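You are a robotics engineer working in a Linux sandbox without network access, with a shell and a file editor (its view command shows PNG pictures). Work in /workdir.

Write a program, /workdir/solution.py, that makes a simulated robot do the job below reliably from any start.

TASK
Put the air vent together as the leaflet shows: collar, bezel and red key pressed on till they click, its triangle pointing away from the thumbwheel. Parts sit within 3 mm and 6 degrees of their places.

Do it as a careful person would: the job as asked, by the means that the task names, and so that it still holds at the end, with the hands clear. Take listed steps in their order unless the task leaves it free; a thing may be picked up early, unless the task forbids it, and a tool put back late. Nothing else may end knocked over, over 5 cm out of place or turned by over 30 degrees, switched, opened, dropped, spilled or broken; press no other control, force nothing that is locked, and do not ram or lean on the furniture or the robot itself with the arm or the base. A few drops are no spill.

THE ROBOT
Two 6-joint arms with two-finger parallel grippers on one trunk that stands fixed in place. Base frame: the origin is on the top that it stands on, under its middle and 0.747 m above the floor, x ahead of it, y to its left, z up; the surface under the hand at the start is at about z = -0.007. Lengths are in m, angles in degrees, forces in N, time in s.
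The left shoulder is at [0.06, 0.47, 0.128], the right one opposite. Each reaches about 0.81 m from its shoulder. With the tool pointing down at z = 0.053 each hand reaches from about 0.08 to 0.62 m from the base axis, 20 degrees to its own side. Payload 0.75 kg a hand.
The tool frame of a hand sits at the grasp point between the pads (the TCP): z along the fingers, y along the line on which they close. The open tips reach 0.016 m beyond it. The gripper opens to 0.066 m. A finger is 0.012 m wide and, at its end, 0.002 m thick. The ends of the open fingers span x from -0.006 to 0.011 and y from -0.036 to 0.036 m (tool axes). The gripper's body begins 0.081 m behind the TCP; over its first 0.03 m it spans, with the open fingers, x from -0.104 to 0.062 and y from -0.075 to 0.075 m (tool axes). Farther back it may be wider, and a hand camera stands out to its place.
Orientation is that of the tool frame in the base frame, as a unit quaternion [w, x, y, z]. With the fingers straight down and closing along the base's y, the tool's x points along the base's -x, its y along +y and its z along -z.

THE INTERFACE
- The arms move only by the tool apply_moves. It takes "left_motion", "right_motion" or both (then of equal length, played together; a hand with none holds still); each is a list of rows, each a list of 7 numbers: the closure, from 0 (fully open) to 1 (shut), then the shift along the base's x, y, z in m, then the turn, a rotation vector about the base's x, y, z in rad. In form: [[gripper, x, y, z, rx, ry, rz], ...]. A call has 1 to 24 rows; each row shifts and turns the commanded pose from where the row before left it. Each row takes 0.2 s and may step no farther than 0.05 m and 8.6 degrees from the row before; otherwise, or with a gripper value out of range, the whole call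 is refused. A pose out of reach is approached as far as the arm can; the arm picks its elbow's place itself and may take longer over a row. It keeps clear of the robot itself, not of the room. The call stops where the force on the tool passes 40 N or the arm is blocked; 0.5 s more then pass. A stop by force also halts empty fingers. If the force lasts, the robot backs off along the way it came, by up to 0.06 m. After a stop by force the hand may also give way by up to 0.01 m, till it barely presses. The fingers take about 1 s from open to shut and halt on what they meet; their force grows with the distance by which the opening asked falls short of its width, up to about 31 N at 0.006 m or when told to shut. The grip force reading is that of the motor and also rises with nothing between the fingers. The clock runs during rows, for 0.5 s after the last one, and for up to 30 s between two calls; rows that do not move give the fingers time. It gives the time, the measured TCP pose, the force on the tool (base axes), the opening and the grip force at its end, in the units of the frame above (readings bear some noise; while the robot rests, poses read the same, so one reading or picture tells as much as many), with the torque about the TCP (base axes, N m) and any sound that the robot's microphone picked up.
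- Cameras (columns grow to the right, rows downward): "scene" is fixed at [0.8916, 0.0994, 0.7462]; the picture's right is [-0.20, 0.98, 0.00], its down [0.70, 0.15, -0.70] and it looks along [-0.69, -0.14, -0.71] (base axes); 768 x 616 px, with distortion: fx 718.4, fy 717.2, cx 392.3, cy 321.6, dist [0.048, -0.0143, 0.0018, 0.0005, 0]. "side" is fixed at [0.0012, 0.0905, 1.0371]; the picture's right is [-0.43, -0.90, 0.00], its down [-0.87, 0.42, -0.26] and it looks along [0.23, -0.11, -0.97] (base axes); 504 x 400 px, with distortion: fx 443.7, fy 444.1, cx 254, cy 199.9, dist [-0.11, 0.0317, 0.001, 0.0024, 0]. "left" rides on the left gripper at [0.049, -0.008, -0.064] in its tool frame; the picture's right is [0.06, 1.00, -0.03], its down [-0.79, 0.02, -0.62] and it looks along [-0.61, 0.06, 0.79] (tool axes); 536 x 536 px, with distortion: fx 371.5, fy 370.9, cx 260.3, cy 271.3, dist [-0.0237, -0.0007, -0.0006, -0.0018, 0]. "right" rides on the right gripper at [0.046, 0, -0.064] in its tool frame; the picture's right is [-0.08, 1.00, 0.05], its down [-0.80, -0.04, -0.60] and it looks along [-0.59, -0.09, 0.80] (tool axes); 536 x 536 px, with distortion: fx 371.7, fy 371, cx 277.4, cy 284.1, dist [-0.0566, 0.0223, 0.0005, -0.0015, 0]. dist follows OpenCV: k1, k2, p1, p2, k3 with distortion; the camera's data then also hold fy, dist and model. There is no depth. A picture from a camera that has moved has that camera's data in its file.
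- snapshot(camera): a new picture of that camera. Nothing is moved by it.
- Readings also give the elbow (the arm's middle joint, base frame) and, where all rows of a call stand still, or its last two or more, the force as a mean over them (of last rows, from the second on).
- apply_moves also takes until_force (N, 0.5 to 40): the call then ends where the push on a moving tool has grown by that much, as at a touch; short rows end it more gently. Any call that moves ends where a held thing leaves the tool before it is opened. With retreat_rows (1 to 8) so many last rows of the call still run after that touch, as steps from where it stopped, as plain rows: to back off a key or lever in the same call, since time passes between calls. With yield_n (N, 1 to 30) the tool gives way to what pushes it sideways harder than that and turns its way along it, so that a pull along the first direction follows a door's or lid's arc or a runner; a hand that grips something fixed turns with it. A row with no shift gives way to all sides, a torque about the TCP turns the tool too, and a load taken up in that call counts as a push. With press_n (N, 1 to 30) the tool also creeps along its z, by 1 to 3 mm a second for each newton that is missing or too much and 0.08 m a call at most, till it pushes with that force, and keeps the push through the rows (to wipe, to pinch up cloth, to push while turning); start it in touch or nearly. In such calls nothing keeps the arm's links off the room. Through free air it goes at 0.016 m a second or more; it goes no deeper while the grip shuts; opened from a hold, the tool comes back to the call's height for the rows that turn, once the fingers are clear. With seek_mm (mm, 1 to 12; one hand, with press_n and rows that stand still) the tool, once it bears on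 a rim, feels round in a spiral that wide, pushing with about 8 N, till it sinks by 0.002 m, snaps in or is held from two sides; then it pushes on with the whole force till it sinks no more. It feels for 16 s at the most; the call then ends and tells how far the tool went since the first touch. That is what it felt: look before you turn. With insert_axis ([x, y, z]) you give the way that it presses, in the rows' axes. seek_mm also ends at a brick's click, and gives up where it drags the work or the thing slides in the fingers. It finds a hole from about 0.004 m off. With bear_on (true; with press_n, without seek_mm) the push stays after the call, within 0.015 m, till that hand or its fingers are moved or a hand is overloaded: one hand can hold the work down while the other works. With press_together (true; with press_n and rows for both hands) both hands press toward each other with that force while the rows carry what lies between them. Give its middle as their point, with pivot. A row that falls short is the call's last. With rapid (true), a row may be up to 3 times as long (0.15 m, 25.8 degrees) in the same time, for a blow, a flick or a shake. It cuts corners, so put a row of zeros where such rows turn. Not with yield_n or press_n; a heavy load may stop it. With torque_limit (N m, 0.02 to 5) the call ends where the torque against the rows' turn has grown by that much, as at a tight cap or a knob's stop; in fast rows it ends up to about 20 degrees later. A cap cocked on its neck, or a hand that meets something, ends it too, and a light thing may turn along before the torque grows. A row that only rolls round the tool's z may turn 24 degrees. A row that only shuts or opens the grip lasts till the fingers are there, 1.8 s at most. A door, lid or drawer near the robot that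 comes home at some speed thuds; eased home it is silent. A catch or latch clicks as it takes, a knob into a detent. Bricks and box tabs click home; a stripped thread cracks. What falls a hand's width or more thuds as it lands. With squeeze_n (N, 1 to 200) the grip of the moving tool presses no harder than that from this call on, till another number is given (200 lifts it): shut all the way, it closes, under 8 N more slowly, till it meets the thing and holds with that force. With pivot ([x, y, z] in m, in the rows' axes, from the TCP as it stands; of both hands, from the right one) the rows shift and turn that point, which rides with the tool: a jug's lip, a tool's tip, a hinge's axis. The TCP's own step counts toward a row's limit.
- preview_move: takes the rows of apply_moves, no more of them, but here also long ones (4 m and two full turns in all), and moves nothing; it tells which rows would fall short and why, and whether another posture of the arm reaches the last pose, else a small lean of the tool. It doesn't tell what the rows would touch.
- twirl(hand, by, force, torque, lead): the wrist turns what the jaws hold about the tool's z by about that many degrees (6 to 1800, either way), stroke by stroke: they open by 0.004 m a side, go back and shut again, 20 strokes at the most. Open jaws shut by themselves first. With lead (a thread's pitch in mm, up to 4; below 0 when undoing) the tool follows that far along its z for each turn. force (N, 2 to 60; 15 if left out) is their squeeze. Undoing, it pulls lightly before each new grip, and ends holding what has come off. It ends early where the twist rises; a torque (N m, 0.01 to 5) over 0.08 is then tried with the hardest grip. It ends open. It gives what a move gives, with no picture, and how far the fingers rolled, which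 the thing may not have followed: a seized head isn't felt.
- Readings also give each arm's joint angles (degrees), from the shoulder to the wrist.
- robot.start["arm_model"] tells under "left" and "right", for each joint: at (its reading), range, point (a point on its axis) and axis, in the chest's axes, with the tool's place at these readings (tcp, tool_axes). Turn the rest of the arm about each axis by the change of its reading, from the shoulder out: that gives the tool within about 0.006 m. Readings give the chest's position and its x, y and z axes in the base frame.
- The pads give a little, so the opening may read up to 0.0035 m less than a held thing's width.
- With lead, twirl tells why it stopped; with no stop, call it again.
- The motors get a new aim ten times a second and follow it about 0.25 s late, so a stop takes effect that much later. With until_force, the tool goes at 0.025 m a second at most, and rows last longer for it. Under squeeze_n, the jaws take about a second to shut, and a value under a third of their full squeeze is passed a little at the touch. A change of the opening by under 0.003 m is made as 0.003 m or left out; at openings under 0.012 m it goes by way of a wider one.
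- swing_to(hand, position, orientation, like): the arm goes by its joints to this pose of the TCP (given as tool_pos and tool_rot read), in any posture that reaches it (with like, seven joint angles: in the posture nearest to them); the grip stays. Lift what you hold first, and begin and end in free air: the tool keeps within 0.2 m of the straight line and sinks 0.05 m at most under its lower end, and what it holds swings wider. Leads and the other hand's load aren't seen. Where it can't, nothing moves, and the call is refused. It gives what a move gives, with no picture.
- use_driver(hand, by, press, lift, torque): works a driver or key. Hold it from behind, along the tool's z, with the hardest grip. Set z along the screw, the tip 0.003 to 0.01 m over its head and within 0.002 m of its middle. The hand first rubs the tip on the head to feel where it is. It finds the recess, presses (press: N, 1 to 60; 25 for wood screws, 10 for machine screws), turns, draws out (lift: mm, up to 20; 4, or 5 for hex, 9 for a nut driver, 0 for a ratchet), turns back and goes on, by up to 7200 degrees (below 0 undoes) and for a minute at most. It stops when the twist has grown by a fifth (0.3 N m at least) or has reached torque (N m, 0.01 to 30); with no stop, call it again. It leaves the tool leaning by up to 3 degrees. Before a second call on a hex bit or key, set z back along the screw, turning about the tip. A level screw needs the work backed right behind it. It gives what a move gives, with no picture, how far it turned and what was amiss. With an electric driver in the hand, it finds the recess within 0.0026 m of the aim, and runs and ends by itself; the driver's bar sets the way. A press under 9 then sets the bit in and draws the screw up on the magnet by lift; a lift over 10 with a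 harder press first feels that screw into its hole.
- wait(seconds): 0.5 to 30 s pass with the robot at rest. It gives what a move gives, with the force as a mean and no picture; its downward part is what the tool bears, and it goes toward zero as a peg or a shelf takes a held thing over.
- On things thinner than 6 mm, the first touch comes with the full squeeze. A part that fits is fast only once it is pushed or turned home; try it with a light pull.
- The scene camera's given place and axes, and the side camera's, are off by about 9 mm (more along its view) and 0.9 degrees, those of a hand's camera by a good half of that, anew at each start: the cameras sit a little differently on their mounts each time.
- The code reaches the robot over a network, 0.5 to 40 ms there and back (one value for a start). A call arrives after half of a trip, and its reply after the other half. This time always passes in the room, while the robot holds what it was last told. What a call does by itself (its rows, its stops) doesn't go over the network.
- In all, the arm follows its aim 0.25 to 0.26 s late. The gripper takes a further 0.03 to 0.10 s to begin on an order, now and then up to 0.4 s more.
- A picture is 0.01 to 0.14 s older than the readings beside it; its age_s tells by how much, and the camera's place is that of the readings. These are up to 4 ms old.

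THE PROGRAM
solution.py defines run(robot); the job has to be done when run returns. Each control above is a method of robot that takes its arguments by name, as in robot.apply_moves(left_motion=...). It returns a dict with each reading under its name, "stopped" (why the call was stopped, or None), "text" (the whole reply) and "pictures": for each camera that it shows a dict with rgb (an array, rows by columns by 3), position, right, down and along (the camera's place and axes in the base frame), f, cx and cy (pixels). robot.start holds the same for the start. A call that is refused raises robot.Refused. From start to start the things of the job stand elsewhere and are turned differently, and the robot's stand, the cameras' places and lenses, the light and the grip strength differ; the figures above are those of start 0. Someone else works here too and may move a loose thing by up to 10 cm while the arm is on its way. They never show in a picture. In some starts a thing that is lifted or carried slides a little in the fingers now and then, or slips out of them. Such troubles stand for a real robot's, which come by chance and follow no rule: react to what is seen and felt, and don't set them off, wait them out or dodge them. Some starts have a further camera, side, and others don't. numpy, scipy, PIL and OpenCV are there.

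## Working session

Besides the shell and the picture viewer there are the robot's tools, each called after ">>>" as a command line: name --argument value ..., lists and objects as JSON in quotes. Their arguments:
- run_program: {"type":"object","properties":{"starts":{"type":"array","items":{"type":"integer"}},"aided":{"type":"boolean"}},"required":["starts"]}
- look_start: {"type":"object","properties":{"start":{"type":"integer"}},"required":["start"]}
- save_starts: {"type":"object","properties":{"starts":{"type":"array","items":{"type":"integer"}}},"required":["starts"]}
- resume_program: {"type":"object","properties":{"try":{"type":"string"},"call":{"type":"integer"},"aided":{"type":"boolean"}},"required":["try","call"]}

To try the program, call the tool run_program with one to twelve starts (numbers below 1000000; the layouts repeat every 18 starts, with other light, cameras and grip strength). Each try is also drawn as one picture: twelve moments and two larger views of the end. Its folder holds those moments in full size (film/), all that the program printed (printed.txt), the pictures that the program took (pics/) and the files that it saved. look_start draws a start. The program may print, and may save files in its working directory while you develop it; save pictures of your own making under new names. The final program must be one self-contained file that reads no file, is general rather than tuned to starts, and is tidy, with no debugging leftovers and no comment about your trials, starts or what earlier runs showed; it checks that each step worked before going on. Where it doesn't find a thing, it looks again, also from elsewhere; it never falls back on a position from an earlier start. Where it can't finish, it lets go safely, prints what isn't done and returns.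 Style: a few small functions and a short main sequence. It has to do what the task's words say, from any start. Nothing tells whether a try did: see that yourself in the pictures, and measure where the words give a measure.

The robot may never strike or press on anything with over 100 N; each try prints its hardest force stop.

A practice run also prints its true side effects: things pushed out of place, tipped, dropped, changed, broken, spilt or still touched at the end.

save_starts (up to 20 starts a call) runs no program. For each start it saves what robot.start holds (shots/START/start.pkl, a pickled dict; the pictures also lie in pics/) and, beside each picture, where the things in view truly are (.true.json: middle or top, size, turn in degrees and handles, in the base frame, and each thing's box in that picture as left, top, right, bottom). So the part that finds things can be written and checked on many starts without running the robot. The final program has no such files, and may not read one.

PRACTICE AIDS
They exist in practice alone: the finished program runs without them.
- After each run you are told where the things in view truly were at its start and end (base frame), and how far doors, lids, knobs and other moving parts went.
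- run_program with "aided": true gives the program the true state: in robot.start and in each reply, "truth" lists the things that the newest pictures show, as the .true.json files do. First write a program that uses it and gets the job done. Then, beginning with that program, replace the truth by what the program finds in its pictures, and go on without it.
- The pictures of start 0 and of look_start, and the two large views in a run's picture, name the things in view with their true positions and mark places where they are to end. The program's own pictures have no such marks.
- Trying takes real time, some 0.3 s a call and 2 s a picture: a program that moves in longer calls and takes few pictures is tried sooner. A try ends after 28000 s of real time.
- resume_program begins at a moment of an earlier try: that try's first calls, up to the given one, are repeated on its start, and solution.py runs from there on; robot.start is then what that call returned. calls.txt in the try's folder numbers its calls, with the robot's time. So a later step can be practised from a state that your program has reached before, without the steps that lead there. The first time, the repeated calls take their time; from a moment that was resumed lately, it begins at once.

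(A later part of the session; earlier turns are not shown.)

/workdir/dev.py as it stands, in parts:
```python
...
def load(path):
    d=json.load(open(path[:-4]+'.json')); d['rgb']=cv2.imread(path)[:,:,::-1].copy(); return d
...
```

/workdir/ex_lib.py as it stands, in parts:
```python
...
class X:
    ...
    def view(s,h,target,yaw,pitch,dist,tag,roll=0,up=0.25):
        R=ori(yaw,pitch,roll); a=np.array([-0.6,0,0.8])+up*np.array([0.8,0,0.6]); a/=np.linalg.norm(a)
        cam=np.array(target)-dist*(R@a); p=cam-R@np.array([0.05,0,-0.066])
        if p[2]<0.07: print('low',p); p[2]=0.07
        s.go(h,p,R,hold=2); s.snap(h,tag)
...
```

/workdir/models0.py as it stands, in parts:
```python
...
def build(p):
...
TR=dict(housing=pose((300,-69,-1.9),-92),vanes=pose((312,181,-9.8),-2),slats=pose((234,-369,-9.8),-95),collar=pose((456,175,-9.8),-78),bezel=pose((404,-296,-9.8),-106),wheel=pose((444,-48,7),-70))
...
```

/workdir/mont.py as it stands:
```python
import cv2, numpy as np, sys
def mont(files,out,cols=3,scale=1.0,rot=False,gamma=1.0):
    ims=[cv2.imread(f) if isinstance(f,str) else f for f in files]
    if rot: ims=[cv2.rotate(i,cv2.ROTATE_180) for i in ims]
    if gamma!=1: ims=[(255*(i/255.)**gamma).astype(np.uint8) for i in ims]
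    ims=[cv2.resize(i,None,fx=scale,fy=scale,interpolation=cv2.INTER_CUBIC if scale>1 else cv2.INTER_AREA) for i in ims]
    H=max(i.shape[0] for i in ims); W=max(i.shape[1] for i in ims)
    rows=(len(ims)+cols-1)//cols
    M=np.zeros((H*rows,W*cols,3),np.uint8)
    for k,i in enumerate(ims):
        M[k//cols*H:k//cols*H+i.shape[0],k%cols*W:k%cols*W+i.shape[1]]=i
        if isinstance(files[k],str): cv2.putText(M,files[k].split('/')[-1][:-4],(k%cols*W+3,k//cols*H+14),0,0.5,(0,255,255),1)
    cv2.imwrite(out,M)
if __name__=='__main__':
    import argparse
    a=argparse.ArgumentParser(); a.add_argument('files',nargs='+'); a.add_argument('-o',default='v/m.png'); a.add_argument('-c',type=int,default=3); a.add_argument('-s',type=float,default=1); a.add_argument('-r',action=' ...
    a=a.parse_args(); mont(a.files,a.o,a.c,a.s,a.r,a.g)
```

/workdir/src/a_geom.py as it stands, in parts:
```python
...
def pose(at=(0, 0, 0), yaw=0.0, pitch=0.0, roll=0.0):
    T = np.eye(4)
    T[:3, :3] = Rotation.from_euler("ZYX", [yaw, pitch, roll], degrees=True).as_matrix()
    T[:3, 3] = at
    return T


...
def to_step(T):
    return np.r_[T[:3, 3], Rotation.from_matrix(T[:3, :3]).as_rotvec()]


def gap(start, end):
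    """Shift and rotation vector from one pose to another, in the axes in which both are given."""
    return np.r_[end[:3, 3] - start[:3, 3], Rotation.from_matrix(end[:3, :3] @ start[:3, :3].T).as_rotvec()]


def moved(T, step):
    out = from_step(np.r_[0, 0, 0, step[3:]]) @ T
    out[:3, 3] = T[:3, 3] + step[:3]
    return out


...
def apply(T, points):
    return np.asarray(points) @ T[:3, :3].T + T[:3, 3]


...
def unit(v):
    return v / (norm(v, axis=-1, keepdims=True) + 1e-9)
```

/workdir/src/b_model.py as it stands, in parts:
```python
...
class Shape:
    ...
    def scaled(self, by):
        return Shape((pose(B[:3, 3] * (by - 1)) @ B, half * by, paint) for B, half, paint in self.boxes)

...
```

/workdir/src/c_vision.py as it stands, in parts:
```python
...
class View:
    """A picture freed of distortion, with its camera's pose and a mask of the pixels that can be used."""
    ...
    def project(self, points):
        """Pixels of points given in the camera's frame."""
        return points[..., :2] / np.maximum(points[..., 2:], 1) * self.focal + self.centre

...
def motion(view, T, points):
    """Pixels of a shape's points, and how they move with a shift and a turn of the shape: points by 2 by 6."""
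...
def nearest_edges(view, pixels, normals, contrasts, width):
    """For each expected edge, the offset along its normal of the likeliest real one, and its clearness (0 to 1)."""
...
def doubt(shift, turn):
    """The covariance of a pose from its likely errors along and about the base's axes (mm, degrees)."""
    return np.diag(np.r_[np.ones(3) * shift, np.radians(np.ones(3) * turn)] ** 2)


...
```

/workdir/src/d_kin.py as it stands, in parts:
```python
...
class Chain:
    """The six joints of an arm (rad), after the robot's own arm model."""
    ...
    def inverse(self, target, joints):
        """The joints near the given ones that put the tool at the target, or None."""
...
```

View /workdir/v/m.png

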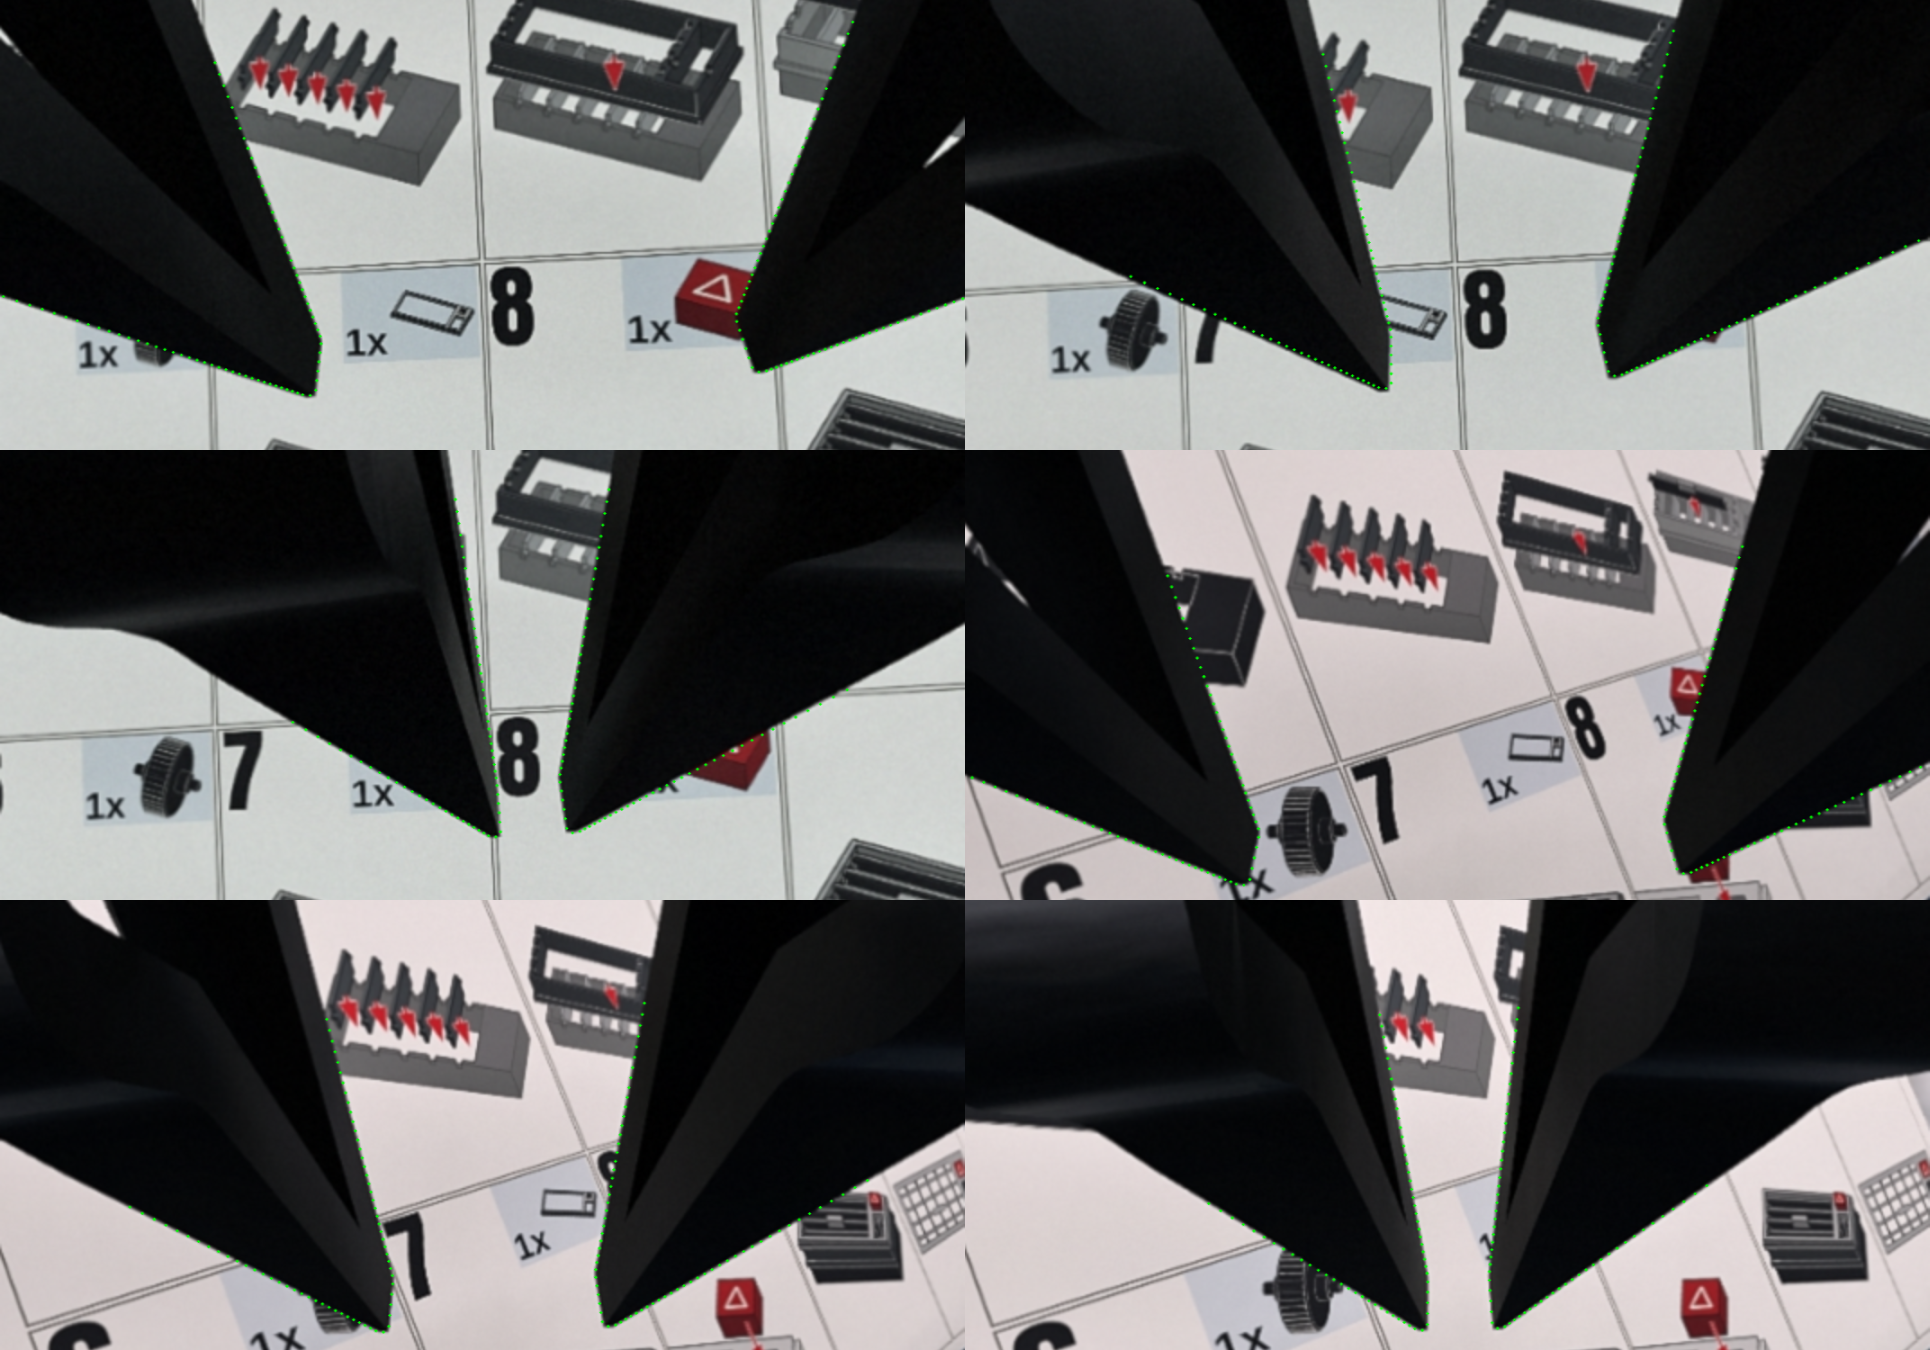

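```bash
cd /workdir; cat > src/e_fingers.py <<'EOF'

# ---------------------------------------------------------------- the fingers in a hand's picture

def finger(side, width, back=40):
    """The corners of a finger's last stretch in the tool's frame: four at the tip, four farther back."""
    tip = np.array([(x, y, 16) for x in (-5, 5) for y in (0, 1.5)])
    root = np.array([(x, y, -24) for x in (-19.1, 13) for y in (3.9, 19.4)])
    return (np.r_[tip, tip + (root - tip) * back / 40] + [0, width / 2, 0]) * [1, side, 1]


def hide_fingers(view, mount, width):
    for side in (-1, 1):
        hull = cv2.convexHull(np.int32(view.project(apply(inv(mount), finger(side, width, 80)))))
        cv2.fillConvexPoly(view.mask, hull, 0)
        cv2.polylines(view.mask, [hull], True, 0, 9)


def fit_mount(view, given, width):
    """The camera's pose in the tool's frame, from the outline of the dark fingers, and the share of it found."""
    view.pose, T, prior = given, np.eye(4), inv(doubt(5, 0.3))
    for search in (20, 15, 10, 8, 5, 3, 2, 1.5, 1.5):
        points, normals = [], []
        for side in (-1, 1):
            corners = finger(side, width, 30)
            pixels = motion(view, T, corners)[0]
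            hull = cv2.convexHull(np.float32(pixels), returnPoints=False)[:, 0]
            for a, b in zip(hull, np.roll(hull, -1)):
                n = int(norm(pixels[b] - pixels[a]) / 2) * (min(a, b) < 4)
                points += list(np.linspace(corners[a], corners[b], n))
                normals += [unit(pixels[b] - pixels[a])[::-1] * [1, -1]] * n
        (pixels, J), normals = motion(view, T, np.array(points)), np.array(normals)
        miss, clear = nearest_edges(view, pixels, normals, np.tile([1.0, 0], (len(points), 1)), search)
        J = (J * normals[..., None]).sum(1)
        weighted = J.T * clear / (1 + (miss / search) ** 2) ** 2 / 3
        T = moved(T, np.linalg.solve(weighted @ J + prior, weighted @ miss - prior @ to_step(T)))
    return inv(T) @ given, np.mean((np.abs(miss) < 1.5) & (clear > 0.3))

EOF
cat > an2.py <<'EOF'
from dev import *
def rd(o,h):
    T=pose(1000*np.array(o[h+'_tool_pos'])); q=o[h+'_tool_rot']; T[:3,:3]=Rotation.from_quat([*q[1:],q[0]]).as_matrix(); return T
if __name__=='__main__':
  E=[]
  for s in range(36):
    d=pickle.load(open(f'shots/{s}/start.pkl','rb'))
    for h in('left','right'):
        v=View(d['pictures'][h]); g=inv(rd(d,h))@v.pose; m,sc=fit_mount(v,g,d[h+'_gripper_width']*1000); e=gap(g,m); E.append([sc,*e[:3],*np.degrees(e[3:])])
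  E=np.array(E); print(np.sort(E[:,0])); G=E[E[:,0]>0.8]; print(G.mean(0),G.std(0),abs(G).max(0))
EOF
python3 an2.py
cat > an3.py <<'EOF'
from models0 import *
from an2 import rd
p,_=pickle.load(open('data/fits1.pkl','rb')); M=build(p)['housing'].scaled(S)
am,D=pickle.load(open('runs/007_start6/moves.pkl','rb')); F=[f for f in sorted(glob.glob('runs/007_start6/pics/*.png')) if '/000_' not in f]
print(len(D),len(F))
C={h:Chain({'arm_model':am,'chest position':[0,0,0.128]},h) for h in am}
d=pickle.load(open(f'shots/6/start.pkl','rb')); mount={}
for h in C:
    v=View(d['pictures'][h]); mount[h]=fit_mount(v,inv(rd(d,h))@v.pose,65.9)[0]
R=[];prev=None
for (h,Tc,o),f in zip(D,F):
    c=C[h]; v=View(load(f)); hide_fingers(v,mount[h],o[h+'_gripper_width']*1000)
    if h!=prev: E=np.eye(4); sp=doubt(10,2.5)
    else: sp=doubt(2,0.5)
    v.pose=rd(o,h)@E@mount[h]; ft=fit(v,M,TR['housing'],sp,count=1 if h==prev else 3); prev=h
    true=TR['housing']@inv(ft.pose)@rd(o,h)@E; E=inv(rd(o,h))@true
    q0=np.radians(o[h+'_joint angles'])[c.used]
    R.append([np.degrees(c.inverse(T,q0)) for T in(Tc,rd(o,h),true)]+[gap(rd(o,h),true)*[1,1,1,57.3,57.3,57.3]])
R=np.array(R); pickle.dump(R,open('data/an3.pkl','wb'))
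im=np.full((6*200,1760,3),255,np.uint8)
for j in range(6):
    for k in range(2):
        sl=slice(k*145,k*145+145)
        for i,col in enumerate(((255,0,0),(0,0,255),(0,160,0))):
            a=R[sl,i,j]; cv2.polylines(im,[np.int32(np.c_[(np.arange(145)+k*147)*6,j*200+100-(a-a.mean())*60])],False,col,1,cv2.LINE_AA)
        if j==0: print(R[sl,3].mean(0),R[sl,3].std(0),(R[sl,2]-R[sl,1]).mean(0))
cv2.imwrite('v/a.png',im)
EOF
python3 an3.py
```

```text
[0.25 0.27 0.29 0.3  0.32 0.32 0.37 0.38 0.39 0.4  0.41 0.43 0.45 0.46 0.5  0.51 0.52 0.52 0.54 0.54 0.55 0.57 0.61 0.64 0.65 0.67 0.68 0.69 0.75 0.82 0.85 0.88 0.89 0.89 0.9  0.9  0.9  0.91 0.91
 0.92 0.93 0.93 0.93 0.94 0.94 0.95 0.95 0.95 0.95 0.95 0.95 0.96 0.96 0.96 0.97 0.97 0.97 0.97 0.98 0.98 0.99 0.99 0.99 0.99 1.   1.   1.   1.   1.   1.   1.   1.  ]
[ 0.95 -0.72  0.32 -1.2  -0.03 -0.09  0.03] [0.04 3.41 2.42 4.48 0.21 0.2  0.31] [ 1.    7.89  6.17 13.19  0.54  0.47  1.22]
290 290
[ 1.88  5.33  0.35  3.44 -1.58  0.46] [0.12 0.15 0.18 0.07 0.08 0.05] [ 0.7   0.91 -1.57 -3.02  3.02  1.83]
[-0.35 -3.17 -1.64  0.51  0.18 -0.16] [0.11 0.13 0.11 0.04 0.04 0.05] [-0.34 -0.7   1.48  0.44 -1.12 -0.33]
```

View /workdir/v/a.png

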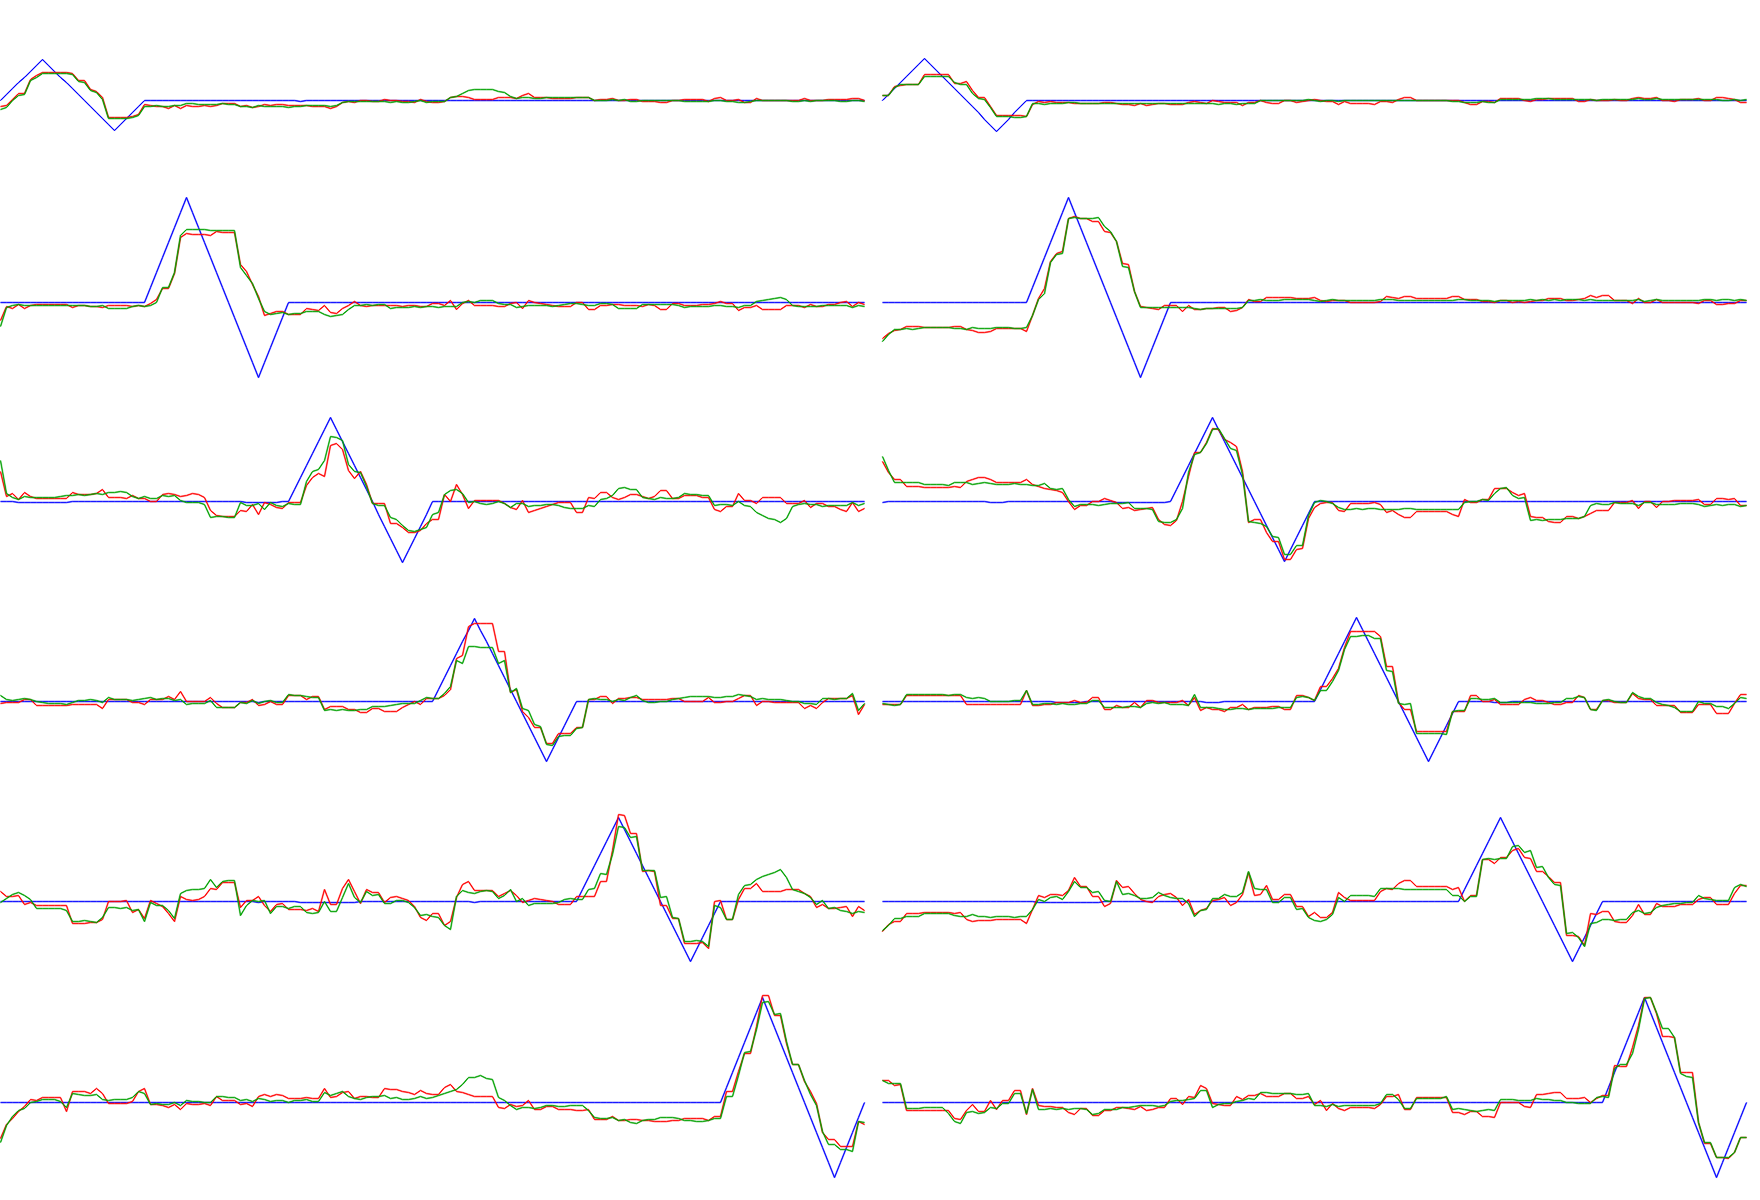

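```bash
cd /workdir && ls -la . src data runs v | head -120 && wc -l src/*.py *.py
```

```text
.:
total 84
drwxr-xr-x  9 agent agent 4096 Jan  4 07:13 .
drwxr-xr-x 22 root  root  4096 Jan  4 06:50 ..
-rw-r--r--  1 agent agent 1685 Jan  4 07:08 an1.py
-rw-r--r--  1 agent agent  554 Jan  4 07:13 an2.py
-rw-r--r--  1 agent agent 1502 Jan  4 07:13 an3.py
-rw-r--r--  1 agent agent 2036 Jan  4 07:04 bundle.py
drwxr-xr-x  4 agent agent 4096 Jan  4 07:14 data
-rw-r--r--  1 agent agent 1403 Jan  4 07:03 dev.py
-rw-r--r--  1 agent agent 1819 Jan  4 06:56 ex_lib.py
-rw-r--r--  1 agent agent 2359 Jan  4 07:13 fing.py
-rw-r--r--  1 agent agent 3452 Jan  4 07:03 models0.py
-rw-r--r--  1 agent agent 1184 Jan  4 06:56 mont.py
drwxr-xr-x  2 agent agent 4096 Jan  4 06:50 pics
-rw-r--r--  1 agent agent 2440 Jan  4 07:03 rect.py
drwxr-xr-x  6 agent agent 4096 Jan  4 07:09 runs
drwxr-xr-x 38 agent agent 4096 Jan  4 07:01 shots
-rw-r--r--  1 agent agent 4689 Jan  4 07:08 solution.py
drwxr-xr-x  2 agent agent 4096 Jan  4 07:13 src
drwxr-xr-x  3 agent agent 4096 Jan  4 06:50 start0
drwxr-xr-x  2 agent agent 4096 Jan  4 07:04 v

data:
total 96
drwxr-xr-x 4 agent agent  4096 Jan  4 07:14 .
drwxr-xr-x 9 agent agent  4096 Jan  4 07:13 ..
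drwxr-xr-x 4 agent agent  4096 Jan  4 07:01 004_start6
drwxr-xr-x 4 agent agent  4096 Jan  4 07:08 006_start6
-rw-r--r-- 1 agent agent 55836 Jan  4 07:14 an3.pkl
-rw-r--r-- 1 agent agent  9239 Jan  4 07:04 fits0.pkl
-rw-r--r-- 1 agent agent  9345 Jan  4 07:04 fits1.pkl

runs:
total 24
drwxr-xr-x 6 agent agent 4096 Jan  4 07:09 .
drwxr-xr-x 9 agent agent 4096 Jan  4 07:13 ..
drwxr-xr-x 4 agent agent 4096 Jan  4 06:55 003_start0
drwxr-xr-x 4 agent agent 4096 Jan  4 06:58 004_start6
drwxr-xr-x 4 agent agent 4096 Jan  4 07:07 006_start6
drwxr-xr-x 4 agent agent 4096 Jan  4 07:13 007_start6

src:
total 40
drwxr-xr-x 2 agent agent 4096 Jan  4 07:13 .
drwxr-xr-x 9 agent agent 4096 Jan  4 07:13 ..
-rw-r--r-- 1 agent agent 1625 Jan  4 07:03 a_geom.py
-rw-r--r-- 1 agent agent 4857 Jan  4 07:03 b_model.py
-rw-r--r-- 1 agent agent 9472 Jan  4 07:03 c_vision.py
-rw-r--r-- 1 agent agent 1999 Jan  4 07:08 d_kin.py
-rw-r--r-- 1 agent agent 1995 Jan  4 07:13 e_fingers.py

v:
total 42264
drwxr-xr-x 2 agent agent    4096 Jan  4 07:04 .
drwxr-xr-x 9 agent agent    4096 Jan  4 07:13 ..
-rw-r--r-- 1 agent agent  236513 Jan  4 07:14 a.png
-rw-r--r-- 1 agent agent 3502969 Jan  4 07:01 b.png
-rw-r--r-- 1 agent agent 4728265 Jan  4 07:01 c.png
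-rw-r--r-- 1 agent agent  425830 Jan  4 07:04 f_bezel_045_right.png
-rw-r--r-- 1 agent agent  306541 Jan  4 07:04 f_bezel_048_right.png
-rw-r--r-- 1 agent agent  598082 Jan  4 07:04 f_bezel_050_right.png
-rw-r--r-- 1 agent agent  368830 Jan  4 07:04 f_bezel_052_right.png
-rw-r--r-- 1 agent agent  424427 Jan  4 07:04 f_bezel_055_right.png
-rw-r--r-- 1 agent agent  349659 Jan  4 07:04 f_bezel_057_right.png
-rw-r--r-- 1 agent agent  367419 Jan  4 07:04 f_bezel_059_right.png
-rw-r--r-- 1 agent agent  588502 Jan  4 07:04 f_bezel_062_right.png
-rw-r--r-- 1 agent agent  317307 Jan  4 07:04 f_collar_092_left.png
-rw-r--r-- 1 agent agent  349561 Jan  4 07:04 f_collar_094_left.png
-rw-r--r-- 1 agent agent  236033 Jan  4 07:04 f_collar_096_left.png
-rw-r--r-- 1 agent agent  482143 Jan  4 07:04 f_collar_099_left.png
-rw-r--r-- 1 agent agent  272516 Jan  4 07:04 f_collar_101_left.png
-rw-r--r-- 1 agent agent  305558 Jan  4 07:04 f_collar_103_left.png
-rw-r--r-- 1 agent agent  153600 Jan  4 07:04 f_collar_106_left.png
-rw-r--r-- 1 agent agent  219862 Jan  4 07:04 f_collar_108_left.png
-rw-r--r-- 1 agent agent  294539 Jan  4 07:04 f_collar_110_left.png
-rw-r--r-- 1 agent agent  366862 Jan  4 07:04 f_housing_003_right.png
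-rw-r--r-- 1 agent agent  490008 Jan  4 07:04 f_housing_006_right.png
-rw-r--r-- 1 agent agent  545458 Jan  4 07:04 f_housing_008_right.png
-rw-r--r-- 1 agent agent  595568 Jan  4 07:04 f_housing_010_right.png
-rw-r--r-- 1 agent agent  489408 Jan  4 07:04 f_housing_012_right.png
-rw-r--r-- 1 agent agent  695235 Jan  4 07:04 f_housing_015_right.png
-rw-r--r-- 1 agent agent  499591 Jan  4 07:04 f_housing_017_right.png
-rw-r--r-- 1 agent agent  559936 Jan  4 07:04 f_housing_019_right.png
-rw-r--r-- 1 agent agent  735121 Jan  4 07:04 f_housing_022_right.png
-rw-r--r-- 1 agent agent  476800 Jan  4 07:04 f_housing_024_right.png
-rw-r--r-- 1 agent agent  246756 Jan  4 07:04 f_slats_027_right.png
-rw-r--r-- 1 agent agent  353026 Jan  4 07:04 f_slats_029_right.png
-rw-r--r-- 1 agent agent  447152 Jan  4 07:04 f_slats_031_right.png
-rw-r--r-- 1 agent agent  618685 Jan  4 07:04 f_slats_034_right.png
-rw-r--r-- 1 agent agent  472091 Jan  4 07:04 f_slats_036_right.png
-rw-r--r-- 1 agent agent  500336 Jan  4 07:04 f_slats_038_right.png
-rw-r--r-- 1 agent agent  391115 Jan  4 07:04 f_slats_041_right.png
-rw-r--r-- 1 agent agent  626570 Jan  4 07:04 f_slats_043_right.png
-rw-r--r-- 1 agent agent  255900 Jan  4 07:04 f_vanes_075_left.png
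-rw-r--r-- 1 agent agent  336938 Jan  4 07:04 f_vanes_077_left.png
-rw-r--r-- 1 agent agent  409564 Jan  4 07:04 f_vanes_080_left.png
-rw-r--r-- 1 agent agent  489653 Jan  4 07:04 f_vanes_082_left.png
-rw-r--r-- 1 agent agent  265739 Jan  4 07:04 f_vanes_084_left.png
-rw-r--r-- 1 agent agent  294923 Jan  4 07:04 f_vanes_087_left.png
-rw-r--r-- 1 agent agent  458413 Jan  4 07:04 f_vanes_089_left.png
-rw-r--r-- 1 agent agent   50794 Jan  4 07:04 f_wheel_064_right.png
-rw-r--r-- 1 agent agent   50128 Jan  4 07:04 f_wheel_066_right.png
-rw-r--r-- 1 agent agent   51534 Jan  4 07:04 f_wheel_069_right.png
-rw-r--r-- 1 agent agent   54184 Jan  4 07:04 f_wheel_071_right.png
-rw-r--r-- 1 agent agent 2703805 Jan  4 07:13 m.png
-rw-r--r-- 1 agent agent 4615116 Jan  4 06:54 scenes0.png
-rw-r--r-- 1 agent agent 4682942 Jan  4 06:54 scenes1.png
-rw-r--r-- 1 agent agent 4800523 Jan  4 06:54 scenes2.png
   60 src/a_geom.py
  102 src/b_model.py
  169 src/c_vision.py
   41 src/d_kin.py
   37 src/e_fingers.py
   26 an1.py
   10 an2.py
   27 an3.py
   34 bundle.py
   24 dev.py
   31 ex_lib.py
   40 fing.py
   45 models0.py
   17 mont.py
   29 rect.py
  121 solution.py
  813 total
```

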